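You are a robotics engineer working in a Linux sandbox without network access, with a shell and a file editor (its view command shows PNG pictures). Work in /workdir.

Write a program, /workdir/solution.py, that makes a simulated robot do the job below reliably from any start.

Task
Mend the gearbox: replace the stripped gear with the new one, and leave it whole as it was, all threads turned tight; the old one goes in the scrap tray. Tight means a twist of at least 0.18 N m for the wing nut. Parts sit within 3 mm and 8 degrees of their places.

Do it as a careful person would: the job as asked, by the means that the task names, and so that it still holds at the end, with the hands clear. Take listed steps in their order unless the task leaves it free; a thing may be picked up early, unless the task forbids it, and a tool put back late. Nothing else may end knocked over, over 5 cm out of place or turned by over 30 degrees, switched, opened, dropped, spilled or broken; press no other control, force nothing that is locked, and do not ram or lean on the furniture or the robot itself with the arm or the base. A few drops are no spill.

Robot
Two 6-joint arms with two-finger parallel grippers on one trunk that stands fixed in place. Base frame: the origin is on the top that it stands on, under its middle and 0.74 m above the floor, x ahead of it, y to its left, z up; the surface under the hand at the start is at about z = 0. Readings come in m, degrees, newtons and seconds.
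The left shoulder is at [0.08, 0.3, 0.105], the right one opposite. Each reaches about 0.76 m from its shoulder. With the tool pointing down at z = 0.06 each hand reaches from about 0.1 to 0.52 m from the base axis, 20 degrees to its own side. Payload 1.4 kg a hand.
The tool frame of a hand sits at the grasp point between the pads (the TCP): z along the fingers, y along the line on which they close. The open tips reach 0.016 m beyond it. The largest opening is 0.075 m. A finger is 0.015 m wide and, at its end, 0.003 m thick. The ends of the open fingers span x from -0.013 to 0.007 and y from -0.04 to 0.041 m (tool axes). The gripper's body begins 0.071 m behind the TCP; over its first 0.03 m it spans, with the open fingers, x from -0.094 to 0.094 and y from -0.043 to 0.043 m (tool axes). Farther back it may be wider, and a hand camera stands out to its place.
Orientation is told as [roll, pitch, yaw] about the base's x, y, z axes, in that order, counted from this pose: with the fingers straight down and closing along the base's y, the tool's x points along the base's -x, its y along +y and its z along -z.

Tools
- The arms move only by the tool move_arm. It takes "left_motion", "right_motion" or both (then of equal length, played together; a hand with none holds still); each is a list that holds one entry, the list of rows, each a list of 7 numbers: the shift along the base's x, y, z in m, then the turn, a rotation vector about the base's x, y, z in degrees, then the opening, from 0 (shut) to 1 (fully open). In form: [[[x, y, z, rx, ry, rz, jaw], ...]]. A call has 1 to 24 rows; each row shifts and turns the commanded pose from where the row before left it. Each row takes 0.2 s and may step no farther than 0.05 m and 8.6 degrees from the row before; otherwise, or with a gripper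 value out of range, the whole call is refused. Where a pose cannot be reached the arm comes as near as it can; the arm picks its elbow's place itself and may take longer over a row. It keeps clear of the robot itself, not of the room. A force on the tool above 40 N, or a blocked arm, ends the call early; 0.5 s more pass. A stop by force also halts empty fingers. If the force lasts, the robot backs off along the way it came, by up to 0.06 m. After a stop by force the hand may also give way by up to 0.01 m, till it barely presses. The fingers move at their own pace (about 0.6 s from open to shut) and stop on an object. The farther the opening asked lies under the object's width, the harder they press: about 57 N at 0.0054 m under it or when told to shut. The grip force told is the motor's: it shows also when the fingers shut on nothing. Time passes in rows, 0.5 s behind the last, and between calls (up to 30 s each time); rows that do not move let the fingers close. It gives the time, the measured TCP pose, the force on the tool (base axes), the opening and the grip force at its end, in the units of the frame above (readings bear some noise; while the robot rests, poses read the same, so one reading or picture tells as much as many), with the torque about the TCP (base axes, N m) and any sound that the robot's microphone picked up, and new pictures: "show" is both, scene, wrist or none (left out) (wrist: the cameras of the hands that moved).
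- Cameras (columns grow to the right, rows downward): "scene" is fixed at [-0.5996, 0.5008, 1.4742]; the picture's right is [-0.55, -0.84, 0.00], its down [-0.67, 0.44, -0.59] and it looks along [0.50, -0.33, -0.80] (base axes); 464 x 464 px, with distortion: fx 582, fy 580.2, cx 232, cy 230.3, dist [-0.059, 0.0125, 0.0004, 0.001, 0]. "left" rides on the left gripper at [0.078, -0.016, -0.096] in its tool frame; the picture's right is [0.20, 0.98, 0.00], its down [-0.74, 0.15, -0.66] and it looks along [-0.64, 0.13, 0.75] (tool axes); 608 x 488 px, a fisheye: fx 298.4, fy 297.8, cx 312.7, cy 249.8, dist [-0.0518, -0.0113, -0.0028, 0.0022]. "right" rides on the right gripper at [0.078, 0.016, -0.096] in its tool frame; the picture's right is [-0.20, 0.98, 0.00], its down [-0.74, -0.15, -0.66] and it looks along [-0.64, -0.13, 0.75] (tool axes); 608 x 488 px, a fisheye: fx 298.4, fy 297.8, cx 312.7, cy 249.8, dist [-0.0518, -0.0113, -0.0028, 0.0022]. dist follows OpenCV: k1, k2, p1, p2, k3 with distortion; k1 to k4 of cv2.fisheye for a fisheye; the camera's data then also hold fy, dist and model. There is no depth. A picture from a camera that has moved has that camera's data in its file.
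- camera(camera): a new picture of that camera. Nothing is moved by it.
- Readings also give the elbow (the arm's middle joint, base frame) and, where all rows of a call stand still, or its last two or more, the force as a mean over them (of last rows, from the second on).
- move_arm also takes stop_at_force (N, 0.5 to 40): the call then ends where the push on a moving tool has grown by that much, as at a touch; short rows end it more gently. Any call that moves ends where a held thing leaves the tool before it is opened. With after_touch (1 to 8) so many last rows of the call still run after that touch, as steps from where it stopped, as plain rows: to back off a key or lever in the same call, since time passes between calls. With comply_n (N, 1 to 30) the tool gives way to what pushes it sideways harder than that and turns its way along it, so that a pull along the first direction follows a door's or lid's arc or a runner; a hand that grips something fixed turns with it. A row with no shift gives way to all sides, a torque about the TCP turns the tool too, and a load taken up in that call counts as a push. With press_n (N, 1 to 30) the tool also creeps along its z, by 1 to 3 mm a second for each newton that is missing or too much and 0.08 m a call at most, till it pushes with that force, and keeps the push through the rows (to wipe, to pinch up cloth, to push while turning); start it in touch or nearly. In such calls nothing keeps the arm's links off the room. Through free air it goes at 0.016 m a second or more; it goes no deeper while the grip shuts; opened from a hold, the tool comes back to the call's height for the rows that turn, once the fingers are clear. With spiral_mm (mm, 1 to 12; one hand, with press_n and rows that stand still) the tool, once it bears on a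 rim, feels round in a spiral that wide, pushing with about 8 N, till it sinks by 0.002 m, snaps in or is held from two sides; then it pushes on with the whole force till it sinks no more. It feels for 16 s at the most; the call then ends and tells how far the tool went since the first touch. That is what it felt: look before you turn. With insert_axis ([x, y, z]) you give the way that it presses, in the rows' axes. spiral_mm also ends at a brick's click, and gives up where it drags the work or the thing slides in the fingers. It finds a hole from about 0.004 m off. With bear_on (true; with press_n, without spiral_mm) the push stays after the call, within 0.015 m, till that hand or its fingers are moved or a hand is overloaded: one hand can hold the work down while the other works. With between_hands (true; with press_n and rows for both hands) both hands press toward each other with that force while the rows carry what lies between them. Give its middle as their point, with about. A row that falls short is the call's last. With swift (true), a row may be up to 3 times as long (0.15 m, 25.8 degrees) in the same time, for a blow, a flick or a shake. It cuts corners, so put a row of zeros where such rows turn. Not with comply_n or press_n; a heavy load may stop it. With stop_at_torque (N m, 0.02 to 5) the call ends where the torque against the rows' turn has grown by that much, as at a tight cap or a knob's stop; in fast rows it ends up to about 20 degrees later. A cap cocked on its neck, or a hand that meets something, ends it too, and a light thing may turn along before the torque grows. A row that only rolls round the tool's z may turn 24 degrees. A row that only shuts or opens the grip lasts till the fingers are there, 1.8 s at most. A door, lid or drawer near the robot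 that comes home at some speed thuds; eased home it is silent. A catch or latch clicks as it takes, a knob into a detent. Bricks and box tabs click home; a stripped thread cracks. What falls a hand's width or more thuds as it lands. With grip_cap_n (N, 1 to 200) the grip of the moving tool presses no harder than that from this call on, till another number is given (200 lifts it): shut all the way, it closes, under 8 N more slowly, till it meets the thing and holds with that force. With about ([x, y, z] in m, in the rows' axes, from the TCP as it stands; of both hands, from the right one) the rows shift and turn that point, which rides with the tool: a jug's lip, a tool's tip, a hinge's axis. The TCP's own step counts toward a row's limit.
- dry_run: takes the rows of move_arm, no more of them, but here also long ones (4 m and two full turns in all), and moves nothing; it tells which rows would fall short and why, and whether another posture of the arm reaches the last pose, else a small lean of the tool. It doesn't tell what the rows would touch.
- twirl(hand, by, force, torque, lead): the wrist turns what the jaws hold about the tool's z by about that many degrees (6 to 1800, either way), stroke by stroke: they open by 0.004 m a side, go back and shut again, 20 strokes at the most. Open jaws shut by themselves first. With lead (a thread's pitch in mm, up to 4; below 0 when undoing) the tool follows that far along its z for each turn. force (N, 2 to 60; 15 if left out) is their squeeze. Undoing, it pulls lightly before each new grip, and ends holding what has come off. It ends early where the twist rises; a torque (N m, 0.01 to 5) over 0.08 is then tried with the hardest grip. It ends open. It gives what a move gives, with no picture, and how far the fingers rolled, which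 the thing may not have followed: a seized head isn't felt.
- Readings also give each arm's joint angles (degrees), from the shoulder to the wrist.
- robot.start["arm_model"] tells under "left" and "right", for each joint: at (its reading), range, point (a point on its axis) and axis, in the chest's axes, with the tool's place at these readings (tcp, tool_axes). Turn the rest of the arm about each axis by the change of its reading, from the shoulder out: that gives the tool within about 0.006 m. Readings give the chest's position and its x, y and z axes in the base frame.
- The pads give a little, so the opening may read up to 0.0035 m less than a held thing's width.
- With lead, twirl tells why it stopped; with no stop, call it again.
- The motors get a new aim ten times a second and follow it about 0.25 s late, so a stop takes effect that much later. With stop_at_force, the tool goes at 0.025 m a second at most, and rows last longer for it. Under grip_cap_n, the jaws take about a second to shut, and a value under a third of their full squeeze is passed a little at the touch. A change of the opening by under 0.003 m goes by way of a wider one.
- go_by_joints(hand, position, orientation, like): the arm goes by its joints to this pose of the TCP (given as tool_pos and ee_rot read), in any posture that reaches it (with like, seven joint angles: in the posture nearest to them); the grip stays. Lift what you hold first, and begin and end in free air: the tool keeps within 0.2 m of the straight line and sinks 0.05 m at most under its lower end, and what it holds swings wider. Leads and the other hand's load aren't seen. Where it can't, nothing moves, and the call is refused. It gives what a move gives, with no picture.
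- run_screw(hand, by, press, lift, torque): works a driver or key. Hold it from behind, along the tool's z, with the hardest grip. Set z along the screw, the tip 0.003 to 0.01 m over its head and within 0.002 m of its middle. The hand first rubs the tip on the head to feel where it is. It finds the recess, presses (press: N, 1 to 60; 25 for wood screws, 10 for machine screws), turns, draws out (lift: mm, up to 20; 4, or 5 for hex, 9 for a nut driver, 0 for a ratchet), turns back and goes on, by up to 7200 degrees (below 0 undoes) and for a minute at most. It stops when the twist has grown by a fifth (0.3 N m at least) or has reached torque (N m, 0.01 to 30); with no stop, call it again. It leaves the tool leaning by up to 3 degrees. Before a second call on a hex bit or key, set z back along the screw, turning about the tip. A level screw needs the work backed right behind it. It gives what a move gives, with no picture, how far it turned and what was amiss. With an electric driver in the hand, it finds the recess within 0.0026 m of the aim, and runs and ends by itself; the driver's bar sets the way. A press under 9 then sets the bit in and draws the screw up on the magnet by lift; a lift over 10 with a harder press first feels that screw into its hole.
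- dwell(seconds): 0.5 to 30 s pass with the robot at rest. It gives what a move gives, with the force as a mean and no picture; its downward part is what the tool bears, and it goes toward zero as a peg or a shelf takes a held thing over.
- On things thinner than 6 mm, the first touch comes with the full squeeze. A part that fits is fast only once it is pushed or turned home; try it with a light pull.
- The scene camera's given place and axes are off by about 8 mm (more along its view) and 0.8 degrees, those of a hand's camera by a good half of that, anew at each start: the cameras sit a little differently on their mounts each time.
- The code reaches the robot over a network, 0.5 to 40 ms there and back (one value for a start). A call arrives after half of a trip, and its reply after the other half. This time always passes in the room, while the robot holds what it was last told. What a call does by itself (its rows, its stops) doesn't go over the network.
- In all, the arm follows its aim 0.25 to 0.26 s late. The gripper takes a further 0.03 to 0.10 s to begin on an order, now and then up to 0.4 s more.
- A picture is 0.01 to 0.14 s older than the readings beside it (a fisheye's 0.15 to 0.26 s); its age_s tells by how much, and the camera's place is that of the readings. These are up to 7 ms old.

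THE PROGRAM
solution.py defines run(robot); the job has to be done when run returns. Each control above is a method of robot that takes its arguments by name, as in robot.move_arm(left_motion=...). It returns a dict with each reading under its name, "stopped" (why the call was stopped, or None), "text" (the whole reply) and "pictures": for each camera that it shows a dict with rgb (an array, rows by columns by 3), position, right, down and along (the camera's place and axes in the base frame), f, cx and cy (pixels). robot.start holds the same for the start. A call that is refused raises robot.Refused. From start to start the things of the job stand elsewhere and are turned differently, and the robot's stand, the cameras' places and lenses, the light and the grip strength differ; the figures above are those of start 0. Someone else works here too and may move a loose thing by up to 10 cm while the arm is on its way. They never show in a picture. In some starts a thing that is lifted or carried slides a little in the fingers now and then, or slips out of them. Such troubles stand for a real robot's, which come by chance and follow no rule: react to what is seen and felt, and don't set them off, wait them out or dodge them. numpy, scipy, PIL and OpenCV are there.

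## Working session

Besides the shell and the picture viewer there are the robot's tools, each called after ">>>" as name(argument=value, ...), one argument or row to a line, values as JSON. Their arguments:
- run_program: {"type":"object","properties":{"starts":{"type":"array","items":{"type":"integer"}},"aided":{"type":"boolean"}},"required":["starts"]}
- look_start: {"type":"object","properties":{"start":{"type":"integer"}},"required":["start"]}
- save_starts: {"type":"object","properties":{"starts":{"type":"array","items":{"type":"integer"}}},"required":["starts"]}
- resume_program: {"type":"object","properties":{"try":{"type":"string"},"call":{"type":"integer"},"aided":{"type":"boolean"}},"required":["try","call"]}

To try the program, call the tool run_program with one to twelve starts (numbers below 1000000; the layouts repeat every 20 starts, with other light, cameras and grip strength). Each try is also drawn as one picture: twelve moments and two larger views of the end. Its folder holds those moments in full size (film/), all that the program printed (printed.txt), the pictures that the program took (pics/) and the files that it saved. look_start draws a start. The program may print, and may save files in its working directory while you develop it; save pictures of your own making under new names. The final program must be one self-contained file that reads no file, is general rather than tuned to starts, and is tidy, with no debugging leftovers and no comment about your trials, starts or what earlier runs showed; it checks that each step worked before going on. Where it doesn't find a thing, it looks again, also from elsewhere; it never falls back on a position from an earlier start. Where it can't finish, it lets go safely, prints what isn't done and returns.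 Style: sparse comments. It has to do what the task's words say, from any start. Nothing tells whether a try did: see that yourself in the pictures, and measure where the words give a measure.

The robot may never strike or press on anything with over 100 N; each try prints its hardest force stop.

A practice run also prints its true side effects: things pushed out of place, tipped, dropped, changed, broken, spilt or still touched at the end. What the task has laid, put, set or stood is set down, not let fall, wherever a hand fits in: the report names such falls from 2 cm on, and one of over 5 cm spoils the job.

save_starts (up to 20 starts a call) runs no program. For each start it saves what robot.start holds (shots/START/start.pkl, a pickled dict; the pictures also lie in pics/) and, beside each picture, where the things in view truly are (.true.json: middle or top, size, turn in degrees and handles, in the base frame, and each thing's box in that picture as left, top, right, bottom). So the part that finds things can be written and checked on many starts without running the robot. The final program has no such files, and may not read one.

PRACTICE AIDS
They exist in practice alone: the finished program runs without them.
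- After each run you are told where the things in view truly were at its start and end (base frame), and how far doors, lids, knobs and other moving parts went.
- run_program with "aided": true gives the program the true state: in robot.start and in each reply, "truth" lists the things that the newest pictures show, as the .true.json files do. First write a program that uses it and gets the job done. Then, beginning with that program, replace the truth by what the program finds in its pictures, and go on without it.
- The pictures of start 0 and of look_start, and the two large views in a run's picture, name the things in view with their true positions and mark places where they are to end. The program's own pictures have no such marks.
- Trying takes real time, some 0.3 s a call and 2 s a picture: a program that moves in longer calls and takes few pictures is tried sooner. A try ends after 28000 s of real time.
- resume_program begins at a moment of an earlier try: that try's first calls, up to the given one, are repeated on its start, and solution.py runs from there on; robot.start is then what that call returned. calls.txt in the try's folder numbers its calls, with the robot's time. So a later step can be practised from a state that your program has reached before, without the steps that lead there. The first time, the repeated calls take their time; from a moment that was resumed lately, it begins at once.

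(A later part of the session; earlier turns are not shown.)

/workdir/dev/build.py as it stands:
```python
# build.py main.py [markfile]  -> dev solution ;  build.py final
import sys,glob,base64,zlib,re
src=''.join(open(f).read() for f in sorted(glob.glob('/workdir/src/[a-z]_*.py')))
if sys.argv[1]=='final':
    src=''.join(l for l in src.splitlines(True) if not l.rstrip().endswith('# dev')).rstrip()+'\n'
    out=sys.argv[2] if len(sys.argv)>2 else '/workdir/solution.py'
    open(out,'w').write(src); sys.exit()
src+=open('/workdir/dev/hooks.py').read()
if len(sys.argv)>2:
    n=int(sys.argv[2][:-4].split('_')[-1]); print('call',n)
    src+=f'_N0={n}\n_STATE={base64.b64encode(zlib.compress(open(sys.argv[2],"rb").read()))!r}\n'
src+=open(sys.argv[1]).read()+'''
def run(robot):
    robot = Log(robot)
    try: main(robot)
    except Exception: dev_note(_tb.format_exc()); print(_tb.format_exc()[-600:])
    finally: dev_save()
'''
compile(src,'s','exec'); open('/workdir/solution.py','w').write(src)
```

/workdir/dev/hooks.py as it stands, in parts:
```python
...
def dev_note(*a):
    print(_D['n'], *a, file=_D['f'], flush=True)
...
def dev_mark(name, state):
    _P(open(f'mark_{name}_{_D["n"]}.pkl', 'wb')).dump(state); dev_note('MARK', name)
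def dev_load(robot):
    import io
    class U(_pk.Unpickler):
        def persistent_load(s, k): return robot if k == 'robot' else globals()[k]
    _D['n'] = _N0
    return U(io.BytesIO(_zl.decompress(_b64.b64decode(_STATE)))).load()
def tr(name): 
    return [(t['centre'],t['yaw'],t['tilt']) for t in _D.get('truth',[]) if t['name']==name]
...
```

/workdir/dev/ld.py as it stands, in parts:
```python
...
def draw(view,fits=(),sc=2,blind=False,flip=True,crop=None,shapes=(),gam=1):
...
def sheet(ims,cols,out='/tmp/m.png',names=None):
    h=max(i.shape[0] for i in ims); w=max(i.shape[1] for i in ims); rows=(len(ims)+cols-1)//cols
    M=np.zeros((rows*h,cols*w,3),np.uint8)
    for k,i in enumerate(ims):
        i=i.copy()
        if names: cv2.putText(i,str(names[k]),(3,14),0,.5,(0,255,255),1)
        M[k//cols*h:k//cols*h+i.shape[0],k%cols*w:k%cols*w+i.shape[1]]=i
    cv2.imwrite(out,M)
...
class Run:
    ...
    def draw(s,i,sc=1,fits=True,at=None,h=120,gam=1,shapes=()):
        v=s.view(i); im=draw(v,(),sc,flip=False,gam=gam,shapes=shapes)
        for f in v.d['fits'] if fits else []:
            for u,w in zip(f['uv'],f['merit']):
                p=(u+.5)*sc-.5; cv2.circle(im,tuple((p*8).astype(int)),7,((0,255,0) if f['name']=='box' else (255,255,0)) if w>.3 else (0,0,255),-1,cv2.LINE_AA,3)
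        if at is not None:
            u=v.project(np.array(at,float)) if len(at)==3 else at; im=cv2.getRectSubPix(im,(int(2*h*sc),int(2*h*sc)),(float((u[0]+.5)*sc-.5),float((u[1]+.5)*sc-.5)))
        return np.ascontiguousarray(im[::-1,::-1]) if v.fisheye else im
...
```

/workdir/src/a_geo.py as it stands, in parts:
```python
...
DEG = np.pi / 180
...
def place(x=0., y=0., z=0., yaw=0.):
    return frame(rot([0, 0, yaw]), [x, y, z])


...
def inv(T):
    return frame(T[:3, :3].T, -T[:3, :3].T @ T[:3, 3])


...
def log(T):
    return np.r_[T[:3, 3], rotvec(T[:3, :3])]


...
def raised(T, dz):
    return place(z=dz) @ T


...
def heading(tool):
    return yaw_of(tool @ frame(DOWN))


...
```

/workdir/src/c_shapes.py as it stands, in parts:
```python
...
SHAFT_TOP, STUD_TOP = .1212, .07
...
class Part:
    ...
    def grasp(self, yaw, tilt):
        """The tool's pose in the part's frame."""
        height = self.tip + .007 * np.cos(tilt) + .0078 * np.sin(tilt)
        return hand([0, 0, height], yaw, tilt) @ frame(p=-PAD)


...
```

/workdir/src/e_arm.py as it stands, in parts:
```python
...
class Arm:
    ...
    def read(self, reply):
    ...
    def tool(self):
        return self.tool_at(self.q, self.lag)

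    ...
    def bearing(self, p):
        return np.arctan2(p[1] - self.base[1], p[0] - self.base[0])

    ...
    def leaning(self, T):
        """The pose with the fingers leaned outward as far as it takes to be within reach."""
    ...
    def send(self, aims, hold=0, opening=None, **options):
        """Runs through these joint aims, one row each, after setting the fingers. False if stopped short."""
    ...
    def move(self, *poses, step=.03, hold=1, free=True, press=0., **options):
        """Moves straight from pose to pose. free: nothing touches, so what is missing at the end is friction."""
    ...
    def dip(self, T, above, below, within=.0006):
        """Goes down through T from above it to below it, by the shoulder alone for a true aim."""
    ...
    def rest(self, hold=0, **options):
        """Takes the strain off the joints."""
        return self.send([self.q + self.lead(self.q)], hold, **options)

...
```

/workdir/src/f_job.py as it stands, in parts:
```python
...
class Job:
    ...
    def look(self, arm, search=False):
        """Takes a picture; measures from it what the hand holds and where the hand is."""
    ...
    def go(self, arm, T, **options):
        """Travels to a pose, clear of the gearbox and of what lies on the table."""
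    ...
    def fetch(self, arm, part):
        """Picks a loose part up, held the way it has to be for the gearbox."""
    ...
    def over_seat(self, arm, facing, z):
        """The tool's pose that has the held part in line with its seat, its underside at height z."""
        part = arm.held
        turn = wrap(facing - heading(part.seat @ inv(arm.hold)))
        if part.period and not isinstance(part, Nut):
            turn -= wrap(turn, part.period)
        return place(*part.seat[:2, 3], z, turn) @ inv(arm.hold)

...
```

```bash
cd /workdir; ls runs/014_start2 | head -40; grep -v " view " runs/014_start2/dev.txt | cut -c1-200 | tail -60; cat runs/014_start2/printed.txt | tail
```

```text
calls.txt
dev.txt
film
film.png
log.pkl
mark_bearingin_613.pkl
mark_coverin_643.pkl
mark_gearin_585.pkl
pics
printed.txt
solution.py
599 fit box 0.64 639 [ 1.26 -0.16 -0.07 -0.03 -0.11  0.07]
599 settle [ 0.5  0.6  3.2 -1.5 -1.6  0. ]
600 settle [-0.5  0.2  2.8 -1.3 -1.5 -0. ]
601 settle [-0.2  0.3 -0.3 -0.9 -1.   0. ]
602 settle [-0.4 -0.  -0.4 -0.8 -0.9  0.1]
603 settle [-0.4  0.1 -0.3 -0.8 -0.9  0.2]
604 settle [-0.4  0.  -0.4 -0.9 -0.9  0.1]
606 dip [-0.8  0.1  4.2 -1.3 -1.6  0. ] [-4.2, 2.3, -2.2] 
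607 fit held 0.84 153 [ 0.03  0.09  0.17 -0.14  0.1   0.  ]
607 fit box 0.63 633 [-0.6   0.51 -0.02  0.04  0.09 -0.03]
607 ENTER bearing [  0.7  -0.1 117.1   0.3   2.2 -59.8]
608 move 10 [ 0.    0.26 -0.42  0.08 -0.01  0.02] [ 1.1 -1.1  0.2 -0.  -0.   0. ] [1.4, -2.7, 6.0] 
609 fit held 0.83 116 [-0.04 -0.04  0.34 -0.06  0.15 -0.  ]
609 fit box 0.65 560 [-1.74  1.35  0.47  0.24  0.22 -0.06]
609 SEAT bearing [  0.4  -0.2  68.7  -0.1  -0.1 -59.8] []
612 move 6 [-0.06  0.8  -0.62  0.18 -0.03 -0.03] [ 1.9 -1.  -2.   0.3  0.4  0.1] [-4.5, 3.4, -3.5] 
613 fit box 0.7 839 [-0.92 -0.13  0.27  0.02  0.12 -0.04]
613 [([0.31, 0.1, 0.075], -92.0, 0)]
613 MARK bearingin
614 move 18 [ 0.45  1.46 -0.59  0.12 -0.52  0.52] [ 4.9  0.1 -2.4 -1.3 -0.1 -0.1] [2.0, 2.3, 1.6] 
615 fit box 0.0 0 [-0. -0.  0.  0.  0.  0.]
615 fit cover 0.67 426 [-173.74  381.52    0.67   -0.03   -0.01   59.96]
616 move 5 [ 0.03 -0.44  0.21 -0.08  0.21  0.27] [-0.4 -0.2  0.7  0.4  0.1  0.3] [-0.9, 1.1, 1.9] 
617 fit box 0.0 0 [-0. -0.  0.  0.  0.  0.]
617 fit cover 0.63 409 [-173.45  381.6    -0.13   -0.01   -0.13   59.94]
617 settle [ 0.   0.  -3.1  0.4  0.1  0.3]
618 settle [-0.1  0.1 -0.2  1.  -0.1  0.3]
620 fit held 0.63 342 [-0.88 -0.14  0.46  0.13  0.23  0.34]
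620 fit box 0.0 0 [-0.  0.  0.  0.  0.  0.]
621 move 4 [ 0.06  0.26  0.36 -0.52 -0.    0.03] [ 0.5  0.2 -2.6 -0.1  0.  -0.1] [1.5, 0.4, -4.6] 
622 move 19 [-0.39  0.5  -0.48 -0.14  0.08 -0.47] [ 4.6  1.5 -1.1 -0.  -0.1  0. ] [-5.5, 2.6, -6.2] 
623 fit held 0.57 342 [-0.56  0.34  0.2  -0.16 -0.13 -0.14]
623 fit box 0.65 324 [-0.19 -1.02  0.04 -0.15  0.02 -0.29]
624 move 2 [ 0.02 -0.37  0.6  -0.18  0.11 -0.26] [-1.3  1.4 -0.4  0.1 -0.1 -0.4] [-0.4, -0.8, -1.7] 
625 fit held 0.6 342 [-0.1   0.13  0.13 -0.05  0.01 -0.  ]
625 fit box 0.68 344 [ 0.52 -0.28  0.07 -0.04 -0.07  0.03]
625 settle [-1.3  1.4 -2.7 -0.3 -0.8 -0.3]
626 settle [ 0.3  0.1 -0.7 -0.8 -1.2 -0.2]
627 settle [-0.1 -0.3 -0.8 -0.7 -1.2 -0.3]
628 settle [ 0.3  0.1 -0.7 -0.7 -1.2 -0.1]
629 settle [-0.3 -0.3 -0.8 -0.7 -1.2 -0.3]
630 settle [ 0.1 -0.1 -0.7 -0.7 -1.2  0. ]
632 dip [-1.1  0.4  6.6 -1.4 -2.3 -0.2] [-2.0, 0.3, -2.8] 
633 fit held 0.62 341 [-0.11  0.04  0.06 -0.03 -0.06 -0.02]
633 fit box 0.67 316 [0.11 0.21 0.08 0.02 0.01 0.  ]
633 ENTER cover [ -0.1   0.  114.7   1.3   2.2   0.2]
634 move 6 [ 0.06 -0.59  0.02  0.09  0.03 -0.02] [-0.9  0.1  3.2 -0.3 -0.4 -0.1] [4.9, -2.9, -0.9] 
635 fit held 0.63 300 [-0.09  0.06 -0.14  0.   -0.11  0.01]
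635 fit box 0.67 368 [ 1.2  -0.28  0.63 -0.2  -0.14  0.01]
635 settle [ 0.3 -0.2  4.  -0.5 -0.5 -0.1]
636 settle [ 0.1 -0.4  4.5 -0.5 -0.5 -0.1]
638 move 5 [-0.02 -0.38  0.34 -0.77 -0.17  0.22] [ 1.6 -1.7  0.3 -0.7 -0.7  0.3] [0.2, 0.2, 7.8] 
639 fit held 0.54 264 [-0.32  0.22  0.18 -0.16 -0.13 -0.05]
639 fit box 0.59 361 [-1.95  1.31 -0.52  0.22  0.28 -0.11]
639 SEAT cover [ 0.1  0.6 56.4  0.3  0.3 -0.2] []
642 move 6 [-0.11  0.44  0.6  -0.07 -0.04  0.01] [-0.4  1.3 -4.7  0.5  0.9  0.2] [-5.4, 1.7, -2.4] 
643 fit box 0.57 778 [-0.98  0.93 -0.18  0.15  0.21 -0.33]
643 [([0.311, 0.1, 0.072], -90.0, 0)]
643 MARK coverin
643 real 384 sim 767.0
```

View /workdir/runs/014_start2/film.png

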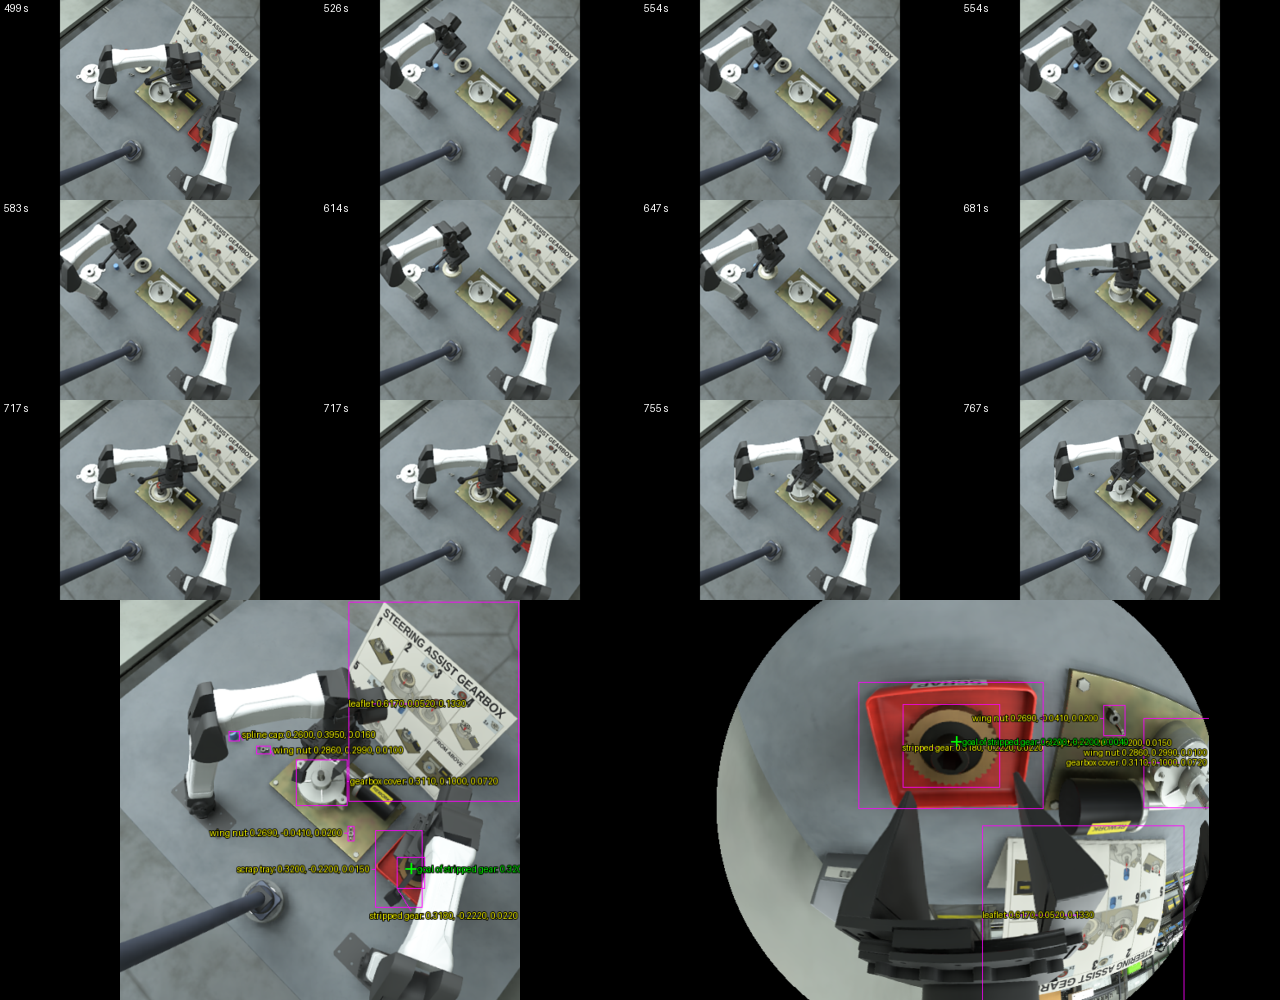

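```bash
cd /workdir; cat > exp/e10.py <<'EOF'
def P(T): return (log(T)*[1e3,1e3,1e3,57.3,57.3,57.3]).round(1)
def show(J,A,name):
    T=A.tool@A.hold if A.held else A.tool
    dev_note(name,'xyz',(T[:3,3]*1e3).round(1),'axis',(T[:2,2]/DEG).round(1),'head',round(heading(A.tool)/DEG,1),'lag',np.degrees(A.q_aim-A.q).round(2),'w',A.width,A.reply[A.side+'_force'],A.reply[A.side+'_moment'],A.reply.get('heard',''),A.reply['stopped'],tr('wing nut'))
def spin(J,A,a0,a1,z,step=8,**kw):
    n=int(abs(a1-a0)/(step*DEG)+.999)
    return A.move(*[J.over_seat(A,a0+(a1-a0)*t,z) for t in np.arange(1,n+1)/n],step=1,free=False,**kw)
def main(robot):
    J=dev_load(robot); A=J.arms['left']; nut=J.nuts[0]
    J.fetch(A,nut); show(J,A,'fetched'); J.look(A); dev_note('hold',P(inv(nut.grasp(0,0))),P(A.hold)); dev_mark('nut0',J)
    b=A.bearing(nut.seat[:3,3])
    J.go(A,A.leaning(J.over_seat(A,b,STUD_TOP+.013))); J.look(A); show(J,A,'above')
    A.move(J.over_seat(A,b,STUD_TOP+.006),step=.006); J.look(A); show(J,A,'above')
    dev_mark('above',J)
    A.dip(J.over_seat(A,b,STUD_TOP),.003,.006); show(J,A,'dip'); J.look(A); show(J,A,'dip')
    dev_mark('dipped',J)
    spin(J,A,b,b+100*DEG,STUD_TOP-.002,press=3); show(J,A,'back'); J.look(A); show(J,A,'back')
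    spin(J,A,b+100*DEG,b-90*DEG,STUD_TOP-.002,press=3); show(J,A,'fwd'); J.look(A); show(J,A,'fwd')
    A.move(raised(A.tool,.006),step=.003,free=False); show(J,A,'pull'); J.look(A); show(J,A,'pull')
    dev_mark('pulled',J)
EOF
python dev/build.py exp/e10.py runs/014_start2/mark_coverin_643.pkl
```

```text
call 643
```

>>> resume_program(
  try="014_start2",
  call=643,
  aided=true,
)

```text
start 2: the program ran to its end; ended at 803 s after 30 calls; force stops 0; side effects: sd nut0 is still touched; picture: runs/015_start2/film.png
truly, at the start (base frame, m): new gear middle [0.371, 0.293, 0.018], turned 7.0 degrees; gearbox cover middle [0.31, 0.1, 0.072], turned -90.0 degrees; wing nut middle [0.31, 0.173, 0.073], turned -90.0 degrees; wing nut middle [0.31, 0.027, 0.073], turned -90.0 degrees; spline cap middle [0.31, 0.1, 0.108], turned -90.0 degrees; scrap tray top [0.32, -0.22, 0.004], turned -90.0 degrees; scrap tray middle [0.32, -0.22, 0.015], turned -90.0 degrees; parts bin middle [0.665, -0.43, 0.063], turned -88.0 degrees; leaflet middle [0.617, 0.052, 0.133], turned -98.0 degrees
truly, at the end (base frame, m): gearbox cover middle [0.311, 0.1, 0.072], turned -90.0 degrees; wing nut middle [0.31, 0.173, 0.079], turned -114.0 degrees; wing nut middle [0.269, -0.041, 0.02], turned -140.0 degrees; stripped gear middle [0.318, -0.222, 0.022], turned -129.0 degrees; scrap tray top [0.32, -0.22, 0.004], turned -90.0 degrees; scrap tray middle [0.32, -0.22, 0.015], turned -90.0 degrees; leaflet middle [0.617, 0.052, 0.133], turned -98.0 degrees
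```

```bash
cd /workdir; grep -v " view " runs/015_start2/dev.txt | cut -c1-260; python - <<'EOF'
exec(open('dev/ld.py').read())
R=Run('015_start2'); n=len(R.views); print(n)
sheet([R.draw(i,sc=3,at=(300,200),h=70) for i in range(2,n)],3,names=[R.views[i]['n'] for i in range(2,n)])
EOF
```

```text
644 move 10 [-0.01  0.34  0.51 -0.03 -0.17  0.09] [-2.8 -0.1 -3.4 -0.   0.9  0.1] [4.0, -2.1, 1.3] 
645 fit box 0.65 163 [ 2.24 -0.08  0.07  0.03 -0.08  0.39]
645 fit first wing nut 0.59 182 [-23.64 200.13  -0.65   0.1    0.13  24.51]
646 move 6 [ 0.1  -0.25  0.02 -0.03 -0.18 -0.05] [ 0.3 -1.2  0.7 -0.3 -0.3 -0.2] [-0.1, -0.8, 1.8] 
647 fit box 0.55 87 [ 1.35 -0.2   0.19  0.01 -0.02  0.21]
647 fit first wing nut 0.54 178 [-24.25 199.44  -1.89   0.15  -0.04  24.17]
647 settle [ 0.6 -2.1 -3.3 -0.2 -0.3 -0.4]
648 settle [ 0.8 -1.9 -1.6 -0.4 -0.6 -0.1]
649 settle [ 0.8 -1.6 -1.8 -0.5 -0.7  0.1]
652 fit held 0.4 96 [ 0.03 -2.04  0.05  2.04  0.07 -3.03]
652 fit box 0.61 89 [ 0.01 -0.02 -0.02  0.02 -0.    0.06]
653 move 4 [-0.09  0.06  0.35  0.01  0.06  0.32] [-2.2  0.9 -1.5  0.1  0.4  0.5] [-0.5, -1.2, -2.8] 
653 fetched xyz [-22.2 199.8  34.7] axis [ 0.4 -1.7] head -66.5 lag [-0.37 -0.75 -2.09  1.49 -0.3  -0.8 ] w 0.0149 [-0.5, -1.2, -2.8] [0.04, -0.04, 0.03]  None [([0.291, 0.3, 0.046], -66.0, 1), ([0.269, -0.041, 0.02], -140.0, 0)]
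654 fit held 0.4 95 [ 0.6   3.86 -0.18 -2.16  0.31 -1.42]
654 fit box 0.45 114 [-1.1  -0.12  0.11 -0.02  0.07 -0.14]
654 hold [ -1.    0.   18.5   0.  180.    0. ] [ -1.1  -2.   20.1 122.1 131.8   1. ]
654 MARK nut0
655 move 9 [0.24 0.63 0.16 0.02 0.4  0.3 ] [-1.  -0.3 -3.6  0.8  0.6  0. ] [2.4, 0.1, 0.6] 
656 fit held 0.46 96 [ 0.22  5.53  1.77 -4.27 -0.26 -2.13]
656 fit box 0.52 708 [ 1.81 -0.24  0.02 -0.16 -0.26  0.11]
656 above xyz [ 0.8 73.1 88.9] axis [-4.   2.8] head -27.5 lag [ 0.24 -0.18 -0.1   0.14  0.04  0.14] w 0.0149 [2.4, 0.1, 0.6] [0.03, 0.02, -0.05]  None [([0.312, 0.174, 0.098], -26.0, 1), ([0.269, -0.041, 0.02], -140.0, 0)]
657 move 4 [-0.09 -0.63  0.29  0.35  0.37 -0.13] [-1.6  3.1  2.6  0.4 -0.2 -0.1] [-4.4, 2.5, -2.0] 
658 fit held 0.48 96 [-0.33  2.06 -0.2  -1.67 -0.32 -1.17]
658 fit box 0.52 685 [-0.99  0.17  0.36  0.04  0.11 -0.13]
658 above xyz [ 3.  69.4 72.9] axis [-1.5  1.1] head -27.2 lag [ 0.11  1.07 -2.08  1.84  0.64 -0.1 ] w 0.0149 [-4.4, 2.5, -2.0] [-0.07, -0.04, -0.07]  None [([0.314, 0.171, 0.083], -26.0, 4), ([0.269, -0.041, 0.02], -140.0, 0)]
658 MARK above
658 settle [-2.4  3.1  0.   0.8  0.9 -0.2]
659 settle [ 5.6 -1.2  2.9 -0.6 -1.2 -0.2]
660 settle [-1.1  0.4  0.5 -0.7  0.   0. ]
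661 settle [ 1.2 -1.1  2.5 -1.1 -0.6  0.1]
662 settle [-1.4  0.2  0.4 -0.8 -0.1 -0.2]
663 settle [-0.7  0.1  0.7 -0.9 -0.1 -0.1]
665 dip [-0.9  0.1 -0.  -0.8  0.1 -0.2] [-3.5, 1.1, 5.2] 
665 dip xyz [ 0.9 73.1 70. ] axis [-0.1 -0.8] head -27.2 lag [-0.07  1.87 -0.95  1.08  0.09 -0.44] w 0.0149 [-3.5, 1.1, 5.2] [-0.06, -0.11, 0.02]  None [([0.312, 0.174, 0.08], -25.0, 6), ([0.269, -0.041, 0.02], -140.0, 0)]
666 fit held 0.45 94 [-1.32 -0.32 -0.65 -0.15 -0.8   2.88]
666 fit box 0.51 660 [-0.4   0.23 -0.48  0.1   0.07  0.  ]
666 dip xyz [ 1.7 72.5 69.7] axis [-0.7 -1.2] head -27.2 lag [-0.07  1.87 -0.95  1.08  0.09 -0.44] w 0.0149 [-3.5, 1.1, 5.2] [-0.06, -0.11, 0.02]  None [([0.312, 0.174, 0.08], -25.0, 6), ([0.269, -0.041, 0.02], -140.0, 0)]
666 MARK dipped
667 move 13 [-0.34  0.8  -0.28  0.68 -1.25  0.46] [-1.3 -1.3 -1.  -1.   1.8  1.1] [3.0, -0.8, 5.6] 
667 back xyz [ 1.9 74.6 69.1] axis [-1.8 -1. ] head 71.4 lag [-0.73  0.14  0.3   0.81  0.44  0.66] w 0.0149 [3.0, -0.8, 5.6] [0.13, -0.07, -0.05]  None [([0.31, 0.174, 0.08], 75.0, 5), ([0.269, -0.041, 0.02], -140.0, 0)]
668 fit held 0.42 93 [ 0.14 -2.23 -0.8   1.17  0.32 -2.57]
668 fit box 0.53 394 [-0.42  0.52 -0.5   0.01  0.24 -0.18]
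668 back xyz [ 2.6 74.3 68.8] axis [-1.8  0.2] head 71.6 lag [-0.73  0.14  0.3   0.81  0.44  0.66] w 0.0149 [3.0, -0.8, 5.6] [0.13, -0.07, -0.05]  None [([0.31, 0.174, 0.08], 75.0, 5), ([0.269, -0.041, 0.02], -140.0, 0)]
670 move 24 [ 0.44  0.36 -0.24  0.02  1.34 -1.06] [ 2.9 -0.6  0.7  1.4 -0.7 -2. ] [2.9, -0.5, 3.8] 
670 fwd xyz [-3.2 73.  67.3] axis [0.7 1.4] head -115.4 lag [ 0.59 -0.29  0.31 -0.32  0.1  -1.89] w 0.0149 [2.9, -0.5, 3.8] [-0.3, -0.01, 0.07]  None [([0.31, 0.173, 0.079], -114.0, 0), ([0.269, -0.041, 0.02], -140.0, 0)]
671 fit held 0.5 95 [ 0.43 -2.32  0.21  1.87  0.06  2.83]
671 fit box 0.64 312 [ 0.48  0.78 -0.75  0.14  0.07  0.4 ]
671 fwd xyz [-2.6 72.6 68.1] axis [-0.3 -0.1] head -115.8 lag [ 0.59 -0.29  0.31 -0.32  0.1  -1.89] w 0.0149 [2.9, -0.5, 3.8] [-0.3, -0.01, 0.07]  None [([0.31, 0.173, 0.079], -114.0, 0), ([0.269, -0.041, 0.02], -140.0, 0)]
672 move 3 [-0.08 -0.24 -1.07  1.11 -0.13  0.49] [-0.4  0.3  5.8 -0.2 -0.   0.7] [-1.8, 2.7, -10.6] 
672 pull xyz [-2.2 72.4 68.4] axis [-0.3 -0.3] head -116.5 lag [-0.2  -1.42 -3.07  2.85 -0.05  0.18] w 0.0149 [-1.8, 2.7, -10.6] [0.01, -0.12, -0.01]  None [([0.31, 0.173, 0.079], -114.0, 0), ([0.269, -0.041, 0.02], -140.0, 0)]
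673 fit held 0.47 95 [ 0.21 -2.79  0.04  2.07  0.1   0.41]
673 fit box 0.61 315 [ 0.46 -0.05  0.08  0.02 -0.05  0.27]
673 pull xyz [-2.1 72.8 68.4] axis [-1.2 -2.1] head -116.8 lag [-0.2  -1.42 -3.07  2.85 -0.05  0.18] w 0.0149 [-1.8, 2.7, -10.6] [0.01, -0.12, -0.01]  None [([0.31, 0.173, 0.079], -114.0, 0), ([0.269, -0.041, 0.02], -140.0, 0)]
673 MARK pulled
673 real 198 sim 802.9
10
```

View /tmp/m.png

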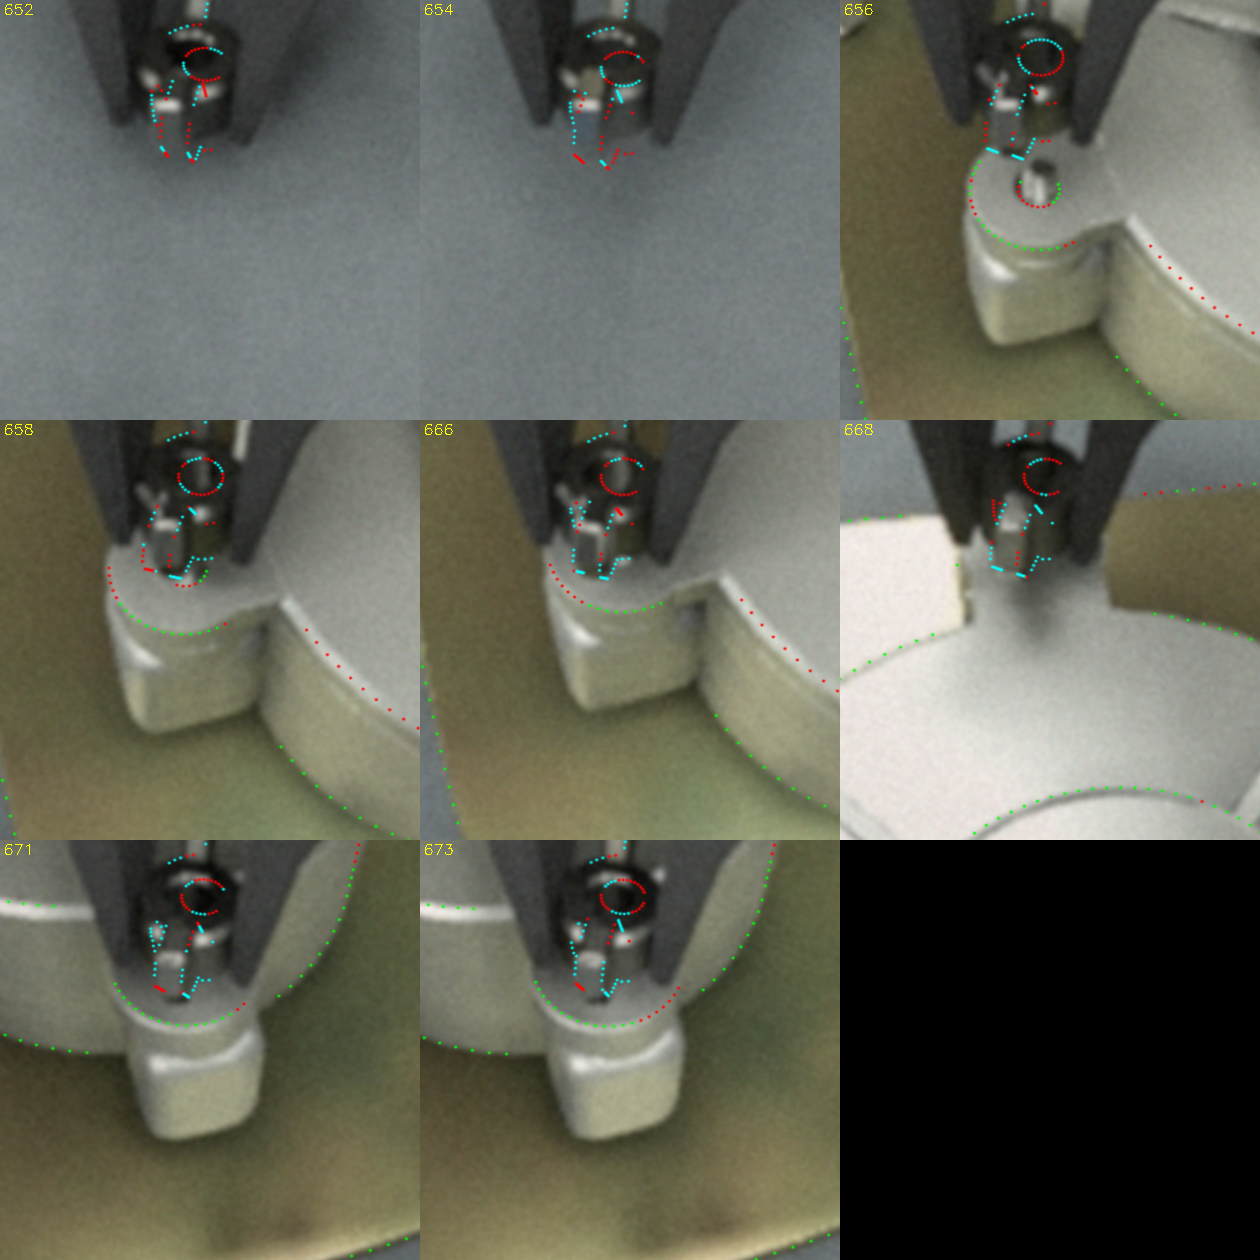

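```bash
cd /workdir; cat > exp/e11.py <<'EOF'
def show(J,A,name):
    T=A.tool
    dev_note(name,A.reply['time_s'],'xyz',(T[:3,3]*1e3).round(1),'head',round(heading(A.tool)/DEG,1),'lag',np.degrees(A.q_aim-A.q).round(2),'w',A.width,A.reply[A.side+'_force'],A.reply[A.side+'_moment'],A.reply.get('heard',''),A.reply['stopped'],tr('wing nut')[:1])
def at(nut,a,z): return place(*nut.seat[:2,3],z,a)@nut.grasp(0,0)
def spin(A,nut,a0,a1,z0,z1,step=8,**kw):
    n=int(abs(a1-a0)/(step*DEG)+.999)
    return A.move(*[at(nut,a0+(a1-a0)*t,z0+(z1-z0)*t) for t in np.arange(1,n+1)/n],step=1,**kw)
def main(robot):
    J=dev_load(robot); A=J.arms['left']; nut=J.nuts[0]; A.held=None
    b=A.bearing(nut.seat[:3,3]); z=.069
    A.rest()
    for k in range(16):
        spin(A,nut,heading(A.tool),b+90*DEG,z,z,23,swift=True,opening=.05,hold=1); show(J,A,'back')
        if k in(0,8): J.look(A); show(J,A,'back')
        if k==8: dev_mark('nine',J)
        ok=spin(A,nut,b+90*DEG,b-90*DEG,z,z-.0005,8,opening=0,free=False,stop_at_torque=.1,hold=0); show(J,A,f'fwd{k}'); z-=.0005
        if not ok: dev_note(A.reply['text']); break
    J.look(A); show(J,A,'stop'); dev_mark('stop',J)
    for k in range(30):
        q=A.q_aim.copy(); q[5]-=A.roll*2*DEG
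        A.send([q],1); show(J,A,'tight')
        if A.reply.get('heard'): break
    J.look(A); show(J,A,'end')
EOF
python dev/build.py exp/e11.py runs/015_start2/mark_pulled_673.pkl
```

```text
call 673
```

>>> resume_program(
  try="015_start2",
  call=673,
  aided=true,
)

```text
start 2: the program ran to its end; ended at 979 s after 70 calls; force stops 0; side effects: sd cover is still touched; sd nut0 is still touched; picture: runs/016_start2/film.png
truly, at the start (base frame, m): new gear middle [0.371, 0.293, 0.018], turned 7.0 degrees; gearbox cover middle [0.31, 0.1, 0.072], turned -90.0 degrees; wing nut middle [0.31, 0.173, 0.073], turned -90.0 degrees; wing nut middle [0.31, 0.027, 0.073], turned -90.0 degrees; spline cap middle [0.31, 0.1, 0.108], turned -90.0 degrees; scrap tray top [0.32, -0.22, 0.004], turned -90.0 degrees; scrap tray middle [0.32, -0.22, 0.015], turned -90.0 degrees; parts bin middle [0.665, -0.43, 0.063], turned -88.0 degrees; leaflet middle [0.617, 0.052, 0.133], turned -98.0 degrees
truly, at the end (base frame, m): gearbox cover middle [0.311, 0.1, 0.072], turned -90.0 degrees; wing nut middle [0.31, 0.173, 0.073], turned -86.0 degrees; wing nut middle [0.269, -0.041, 0.02], turned -140.0 degrees; spline cap middle [0.26, 0.395, 0.016], turned -28.0 degrees; stripped gear middle [0.318, -0.222, 0.022], turned -129.0 degrees; scrap tray top [0.32, -0.22, 0.004], turned -90.0 degrees; scrap tray middle [0.32, -0.22, 0.015], turned -90.0 degrees; leaflet middle [0.617, 0.052, 0.133], turned -98.0 degrees
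```

```bash
cd /workdir; grep -v " view \| move " runs/016_start2/dev.txt | cut -c1-300
```

```text
675 back 806.7 xyz [-2.7 72.9 87.6] head 60.8 lag [-0.76 -0.95 -0.01  0.17 -0.67  1.11] w 0.0498 [3.6, -3.0, 0.6] [0.1, 0.07, 0.0]  None [([0.31, 0.173, 0.079], -114.0, 0)]
676 fit box 0.37 459 [ 5.2  -1.08  0.09  0.1  -0.06  0.49]
676 back 806.7 xyz [-2.7 72.9 87.6] head 60.8 lag [-0.76 -0.95 -0.01  0.17 -0.67  1.11] w 0.0498 [3.6, -3.0, 0.6] [0.1, 0.07, 0.0]  None [([0.31, 0.173, 0.079], -114.0, 0)]
678 fwd0 816.1 xyz [-0.1 74.  86.2] head -116.0 lag [ 0.03 -1.41  0.24  0.12  0.38 -1.74] w 0.0149 [4.1, -2.2, -0.2] [0.09, 0.26, 0.06]  None [([0.31, 0.173, 0.078], 66.0, 0)]
679 back 819.1 xyz [-2.5 72.6 87.8] head 61.1 lag [-0.78 -0.59 -0.3   0.35 -0.12  1.16] w 0.0498 [3.7, -2.4, 0.9] [0.02, 0.05, -0.06]  None [([0.31, 0.173, 0.078], 65.0, 0)]
681 fwd1 827.8 xyz [-0.1 74.1 86.8] head -115.6 lag [ 0.09 -0.99  0.15  0.23  0.63 -1.86] w 0.0149 [4.5, -2.1, 2.2] [0.17, 0.29, 0.09]  None [([0.31, 0.173, 0.078], -115.0, 0)]
682 back 830.8 xyz [-2.  72.1 85.8] head 61.2 lag [-0.9  -0.91 -0.23  0.36 -0.08  1.11] w 0.0498 [4.1, -2.2, 1.1] [0.0, 0.04, -0.08]  None [([0.31, 0.173, 0.078], -115.0, 0)]
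684 fwd2 840.3 xyz [-0.2 74.2 85. ] head -115.5 lag [ 0.   -1.06 -0.1   0.45  0.64 -1.86] w 0.0149 [4.2, -3.9, 1.6] [0.33, 0.3, 0.05]  None [([0.31, 0.173, 0.077], 64.0, 0)]
685 back 843.3 xyz [-1.8 73.2 83.8] head 61.7 lag [-0.81 -1.04 -0.51  0.55 -0.02  0.98] w 0.0498 [4.2, -1.7, 0.3] [-0.02, 0.08, -0.07]  None [([0.31, 0.173, 0.077], 63.0, 0)]
687 fwd3 852.9 xyz [-0.6 73.  83.3] head -115.5 lag [-0.18 -1.53 -0.06  0.53  0.58 -2.11] w 0.0149 [3.7, -3.5, -0.1] [0.17, 0.12, 0.07]  None [([0.31, 0.173, 0.077], -117.0, 0)]
688 back 855.9 xyz [-0.3 73.7 84.9] head 61.6 lag [-0.71 -1.21 -0.12  0.4  -0.09  1.2 ] w 0.0498 [3.4, -1.4, 1.5] [0.03, 0.04, -0.01]  None [([0.31, 0.173, 0.077], -118.0, 0)]
690 fwd4 866.5 xyz [-0.5 73.3 84.3] head -115.5 lag [ 0.05 -1.24 -0.03  0.47  0.83 -1.87] w 0.0149 [3.9, -3.1, 2.1] [0.16, 0.12, 0.06]  None [([0.31, 0.173, 0.076], 61.0, 0)]
691 back 869.4 xyz [-1.1 72.1 84.3] head 61.8 lag [-0.83 -1.15 -0.25  0.48 -0.01  0.8 ] w 0.0498 [4.0, -2.0, 0.6] [0.05, 0.05, -0.06]  None [([0.31, 0.173, 0.076], 61.0, 0)]
693 fwd5 879.0 xyz [-0.1 74.2 83.8] head -115.3 lag [ 0.08 -1.27 -0.07  0.5   0.73 -1.93] w 0.0149 [4.6, -3.9, 1.3] [0.24, 0.29, 0.04]  None [([0.31, 0.173, 0.076], -120.0, 0)]
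694 back 882.0 xyz [-0.5 73.6 85.3] head 61.8 lag [-0.69 -0.96 -0.16  0.39 -0.07  1.06] w 0.0498 [3.2, -2.1, 1.4] [-0.03, 0.05, -0.06]  None [([0.31, 0.173, 0.076], -121.0, 0)]
696 fwd6 891.1 xyz [-0.5 73.4 84.2] head -115.3 lag [ 0.07 -1.12  0.08  0.36  0.8  -2.01] w 0.0145 [3.6, -2.8, 2.8] [0.16, 0.28, 0.05]  None [([0.31, 0.173, 0.075], 58.0, 0)]
697 back 894.1 xyz [-3.4 72.7 84.6] head 61.7 lag [-0.79 -0.64 -0.52  0.24  0.1   0.99] w 0.0495 [3.2, -1.8, 0.9] [0.02, 0.04, -0.01]  None [([0.31, 0.173, 0.075], 58.0, 0)]
699 fwd7 903.9 xyz [-0.3 74.2 83.6] head -115.3 lag [ 0.02 -1.05 -0.04  0.19  0.53 -1.94] w 0.0145 [3.9, -3.2, 2.9] [0.3, 0.37, 0.06]  None [([0.31, 0.173, 0.075], -124.0, 0)]
700 back 906.9 xyz [-1.  71.5 82.9] head 61.9 lag [-0.89 -1.02 -0.31  0.35  0.08  0.8 ] w 0.0495 [3.8, -1.9, 2.1] [0.04, 0.05, -0.01]  None [([0.31, 0.173, 0.075], -125.0, 0)]
701 fit box 0.4 453 [ 3.45 -1.07 -0.83  0.2   0.07  0.33]
701 back 906.9 xyz [-1.  71.5 82.9] head 61.9 lag [-0.89 -1.02 -0.31  0.35  0.08  0.8 ] w 0.0495 [3.8, -1.9, 2.1] [0.04, 0.05, -0.01]  None [([0.31, 0.173, 0.075], -125.0, 0)]
701 MARK nine
703 fwd8 917.5 xyz [ 0.1 74.4 82.3] head -115.1 lag [-0.01 -1.18 -0.13  0.38  0.52 -2.02] w 0.0145 [4.8, -3.2, 2.1] [0.29, 0.35, 0.08]  None [([0.31, 0.173, 0.074], 54.0, 0)]
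704 back 920.6 xyz [-0.9 73.4 82.7] head 62.2 lag [-0.68 -0.82 -0.52  0.44  0.1   0.94] w 0.0505 [3.2, -2.3, 1.0] [0.0, 0.04, -0.04]  None [([0.31, 0.173, 0.074], 53.0, 0)]
706 fwd9 930.5 xyz [-0.5 73.4 82.2] head -115.7 lag [-0.02 -1.04 -0.19  0.35  0.64 -1.64] w 0.0145 [2.3, -3.7, 2.0] [0.24, 0.18, 0.05]  None [([0.31, 0.173, 0.074], -129.0, 0)]
707 back 933.5 xyz [-1.4 70.4 83.3] head 61.7 lag [-0.97 -0.94 -0.17  0.23  0.19  0.84] w 0.0505 [3.4, -2.3, 1.4] [-0.01, 0.08, -0.03]  None [([0.31, 0.173, 0.074], -129.0, 0)]
709 fwd10 943.0 xyz [ 0.2 75.3 82. ] head -114.5 lag [ 0.11 -1.22  0.13  0.08  0.61 -2.25] w 0.0142 [3.9, -2.0, 2.6] [0.23, 0.25, 0.04]  None [([0.31, 0.173, 0.073], 48.0, 0)]
710 back 945.9 xyz [-0.7 72.3 83.1] head 62.2 lag [-0.82 -0.89 -0.11  0.08  0.19  0.84] w 0.0502 [3.7, -1.4, 1.6] [-0.06, 0.05, -0.06]  None [([0.31, 0.173, 0.073], 47.0, 0)]
711 SHORT time_s: 950.9 | left_tool_pos: [0.3071, 0.1655, 0.0803] | left_ee_rot: [-1.2, -3.4, -33.5] | left_force: [0.6, 0.4, -0.2] | left_moment: [-0.1, 0.09, -0.2] | left_width: 0.0142 | left_grasp_force: 55.8 | left_joint angles: [28.5, 9.3, 0.0, 104.2, 63.2, 88.5, -5.0] | left joints allow a tur
711 fwd11 950.9 xyz [-0.1 74.6 82.8] head -33.9 lag [0. 0. 0. 0. 0. 0.] w 0.0142 [0.6, 0.4, -0.2] [-0.1, 0.09, -0.2]  stopped in row 15 (left hand): the torque grew by the amount asked; the commanded pose is now the measured one [([0.31, 0.173, 0.073], -52.0, 0)]
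711 time_s: 950.9
left_tool_pos: [0.3071, 0.1655, 0.0803]
left_ee_rot: [-1.2, -3.4, -33.5]
left_force: [0.6, 0.4, -0.2]
left_moment: [-0.1, 0.09, -0.2]
left_width: 0.0142
left_grasp_force: 55.8
left_joint angles: [28.5, 9.3, 0.0, 104.2, 63.2, 88.5, -5.0]
left_elbow: [0.1148, 0.2702, 0.366]
right_tool_pos: [0.273, -0.2079, 0.1489]
right_ee_rot: [-0.3, -3.2, 10.4]
right_force: [-0.8, -0.1, 0.6]
right_moment: [0.01, -0.01, -0.02]
right_width: 0.0597
right_grasp_force: 0.1
right_joint angles: [21.9, -2.0, 0.0, 100.7, 78.2, 90.9, 11.5]
right_elbow: [0.07, -0.296, 0.3689]
left joints allow a turn about the tool's z of: [120.0, -130.0]
chest position: [-0.0001, 0.0001, 0.105]
chest axes: [[1.0, 0.0, 0.0], [0.0, 1.0, 0.0], [0.0, 0.0, 1.0]]
stopped in row 15 (left hand): the torque grew by the amount asked; the commanded pose is now the measured one
712 fit box 0.54 616 [ 0.85  0.94 -0.1   0.13  0.03  0.33]
712 stop 950.9 xyz [-0.6 73.7 82.7] head -34.2 lag [0. 0. 0. 0. 0. 0.] w 0.0142 [0.6, 0.4, -0.2] [-0.1, 0.09, -0.2]  stopped in row 15 (left hand): the torque grew by the amount asked; the commanded pose is now the measured one [([0.31, 0.173, 0.073], -52.0, 0)]
712 MARK stop
713 tight 952.0 xyz [-0.8 73.6 82.8] head -33.3 lag [ 0.02  0.04 -0.03 -0.   -0.11 -2.18] w 0.0142 [-0.8, 0.2, 1.0] [0.07, -0.04, -0.01]  None [([0.31, 0.173, 0.073], -52.0, 0)]
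714 tight 953.0 xyz [-0.9 73.3 82.7] head -33.0 lag [ 0.06  0.01 -0.01  0.    0.   -3.94] w 0.0142 [-1.8, 0.2, 0.2] [0.12, -0.24, 0.23]  None [([0.31, 0.173, 0.073], -52.0, 0)]
715 tight 953.9 xyz [-1.  73.1 82.7] head -34.3 lag [-0.08 -0.02  0.02 -0.04  0.07 -4.78] w 0.0142 [-2.5, -1.2, 0.0] [0.25, -0.33, 0.24]  None [([0.31, 0.173, 0.073], -53.0, 0)]
716 tight 954.9 xyz [-0.8 73.4 82.7] head -36.0 lag [-0.07  0.03 -0.02 -0.02  0.38 -4.97] w 0.0142 [-2.6, -1.8, 0.4] [0.32, -0.33, 0.28]  None [([0.31, 0.173, 0.073], -55.0, 0)]
717 tight 955.8 xyz [-1.  73.3 82.9] head -38.0 lag [-0.24  0.04 -0.01 -0.1   0.48 -5.25] w 0.0142 [-3.2, -2.5, 0.2] [0.33, -0.29, 0.3]  None [([0.31, 0.173, 0.073], -57.0, 0)]
718 tight 956.7 xyz [-1.1 73.3 82.8] head -39.7 lag [-0.33  0.02 -0.01 -0.15  0.67 -5.64] w 0.0142 [-3.9, -1.9, 0.5] [0.36, -0.35, 0.35]  None [([0.31, 0.173, 0.073], -58.0, 0)]
719 tight 957.7 xyz [-0.9 73.6 82.7] head -41.8 lag [-0.33 -0.07  0.07 -0.3   1.07 -5.54] w 0.0142 [-4.1, -2.3, -0.2] [0.49, -0.33, 0.34]  None [([0.31, 0.173, 0.073], -60.0, 0)]
720 tight 958.6 xyz [-1.  73.6 82.7] head -43.2 lag [-0.39 -0.01  0.01 -0.29  1.27 -6.2 ] w 0.0142 [-4.3, -3.7, -0.1] [0.51, -0.47, 0.38]  None [([0.31, 0.173, 0.073], -62.0, 0)]
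721 tight 959.6 xyz [-1.1 73.  82.8] head -45.5 lag [-0.63 -0.05  0.08 -0.41  1.37 -6.23] w 0.0142 [-4.5, -3.2, -0.4] [0.43, -0.49, 0.4]  None [([0.31, 0.173, 0.073], -64.0, 0)]
722 tight 960.5 xyz [-1.3 72.9 82.7] head -47.1 lag [-0.78 -0.04  0.04 -0.46  1.44 -6.79] w 0.0142 [-3.3, -4.1, 0.5] [0.52, -0.46, 0.42]  None [([0.31, 0.173, 0.073], -65.0, 0)]
723 tight 961.5 xyz [-1.3 73.1 82.6] head -49.0 lag [-0.76 -0.02  0.01 -0.55  1.85 -6.86] w 0.0142 [-6.2, -4.4, 0.4] [0.53, -0.48, 0.45]  None [([0.31, 0.173, 0.073], -67.0, 0)]
724 tight 962.4 xyz [-1.5 72.7 82.4] head -50.6 lag [-0.9  -0.09  0.04 -0.64  2.01 -7.4 ] w 0.0142 [-5.8, -4.6, -0.2] [0.54, -0.37, 0.51]  None [([0.31, 0.173, 0.073], -68.0, 0)]
725 tight 963.3 xyz [-1.3 72.8 82.4] head -52.8 lag [-0.89 -0.05  0.01 -0.73  2.46 -7.18] w 0.0145 [-3.5, -6.6, 0.7] [0.53, -0.42, 0.53]  None [([0.31, 0.173, 0.073], -70.0, 0)]
726 tight 964.3 xyz [-1.3 72.8 82.4] head -54.4 lag [-0.91 -0.04  0.01 -0.84  2.75 -7.59] w 0.0145 [-4.9, -6.0, 1.0] [0.53, -0.49, 0.52]  None [([0.31, 0.173, 0.073], -71.0, 0)]
727 tight 965.2 xyz [-1.3 73.  82.4] head -56.0 lag [-0.92 -0.05  0.03 -0.98  3.05 -7.89] w 0.0145 [-5.2, -6.1, -0.3] [0.52, -0.48, 0.57]  None [([0.31, 0.173, 0.073], -73.0, 0)]
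728 tight 966.2 xyz [-1.4 72.8 82.5] head -57.9 lag [-0.99 -0.06  0.05 -1.14  3.34 -8.05] w 0.0145 [-4.8, -6.2, 1.0] [0.5, -0.51, 0.64]  None [([0.31, 0.173, 0.073], -75.0, 0)]
729 tight 967.1 xyz [-1.3 73.1 82.3] head -59.7 lag [-0.96 -0.   -0.05 -1.19  3.68 -8.21] w 0.0145 [-6.2, -6.1, -0.5] [0.52, -0.51, 0.62]  None [([0.31, 0.173, 0.073], -76.0, 0)]
730 tight 968.0 xyz [-1.6 72.8 82.3] head -63.1 lag [-1.16 -0.02 -0.02 -1.51  4.   -7.1 ] w 0.0149 [-6.6, -7.4, 0.6] [0.46, -0.7, 0.36]  None [([0.31, 0.173, 0.073], -79.0, 0)]
731 tight 969.0 xyz [-1.8 72.5 82.3] head -65.1 lag [-1.35 -0.02 -0.02 -1.69  4.05 -7.28] w 0.0149 [-6.7, -5.3, -0.1] [0.42, -0.57, 0.41]  None [([0.31, 0.173, 0.073], -81.0, 0)]
732 tight 969.9 xyz [-1.8 72.4 82.5] head -67.2 lag [-1.46 -0.01  0.02 -1.91  4.24 -7.37] w 0.0149 [-6.5, -8.1, 2.0] [0.52, -0.68, 0.4]  None [([0.31, 0.173, 0.073], -83.0, 0)]
733 tight 970.9 xyz [-1.8 72.5 82.4] head -69.0 lag [-1.49 -0.04  0.04 -2.13  4.5  -7.59] w 0.0149 [-8.1, -7.3, 2.4] [0.64, -0.8, 0.49]  None [([0.31, 0.173, 0.073], -85.0, 0)]
734 tight 971.8 xyz [-1.8 72.5 82.5] head -70.4 lag [-1.55 -0.03  0.04 -2.26  4.67 -8.23] w 0.0149 [-7.7, -5.8, 0.8] [0.53, -0.66, 0.58]  None [([0.31, 0.173, 0.073], -86.0, 0)]
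735 tight 972.7 xyz [-1.8 72.7 82.6] head -71.1 lag [-1.52 -0.02  0.05 -2.37  4.82 -9.39] w 0.0149 [-6.5, -8.0, 1.7] [0.63, -0.54, 0.76]  None [([0.31, 0.173, 0.073], -86.0, 0)]
736 tight 973.7 xyz [-1.8 73.1 82.6] head -72.9 lag [-1.52 -0.04  0.08 -2.65  5.06 -9.57] w 0.0149 [-6.6, -8.8, 4.1] [0.6, -0.46, 0.76]  None [([0.31, 0.173, 0.073], -86.0, 0)]
737 tight 974.6 xyz [-1.7 73.7 82.8] head -75.1 lag [-1.52 -0.06  0.13 -3.    5.3  -9.34] w 0.0152 [-7.9, -7.9, 1.7] [0.58, -0.44, 0.75]  None [([0.31, 0.173, 0.073], -86.0, 0)]
738 tight 975.6 xyz [-1.6 74.2 83. ] head -77.5 lag [-1.49  0.03  0.1  -3.3   5.66 -8.87] w 0.0152 [-6.4, -9.3, 3.4] [0.57, -0.47, 0.72]  None [([0.31, 0.173, 0.073], -86.0, 0)]
739 tight 976.5 xyz [-1.6 74.5 83.1] head -79.4 lag [-1.53 -0.03  0.17 -3.64  5.87 -8.87] w 0.0152 [-7.5, -7.2, 3.0] [0.51, -0.48, 0.71]  None [([0.31, 0.173, 0.073], -86.0, 0)]
740 tight 977.5 xyz [-1.7 75.1 83.2] head -81.7 lag [-1.52 -0.    0.17 -4.01  6.13 -8.52] w 0.0155 [-10.0, -6.8, 3.0] [0.51, -0.49, 0.6]  None [([0.31, 0.173, 0.073], -86.0, 0)]
741 tight 978.4 xyz [-1.6 75.2 83.4] head -83.7 lag [-1.58  0.01  0.2  -4.34  6.25 -8.55] w 0.0155 [-7.0, -7.5, 4.3] [0.44, -0.48, 0.59]  None [([0.31, 0.173, 0.073], -86.0, 0)]
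742 tight 979.3 xyz [-1.4 75.5 83.3] head -86.1 lag [-1.58 -0.01  0.21 -4.71  6.48 -8.1 ] w 0.0155 [-9.6, -6.2, 2.5] [0.33, -0.47, 0.5]  None [([0.31, 0.173, 0.073], -86.0, 0)]
743 fit box 0.54 325 [-2.43  0.15 -0.35 -0.    0.49  0.13]
743 end 979.3 xyz [ 1.3 75.4 83.7] head -86.3 lag [-1.58 -0.01  0.21 -4.71  6.48 -8.1 ] w 0.0155 [-9.6, -6.2, 2.5] [0.33, -0.47, 0.5]  None [([0.31, 0.173, 0.073], -86.0, 0)]
743 real 394 sim 979.3
```

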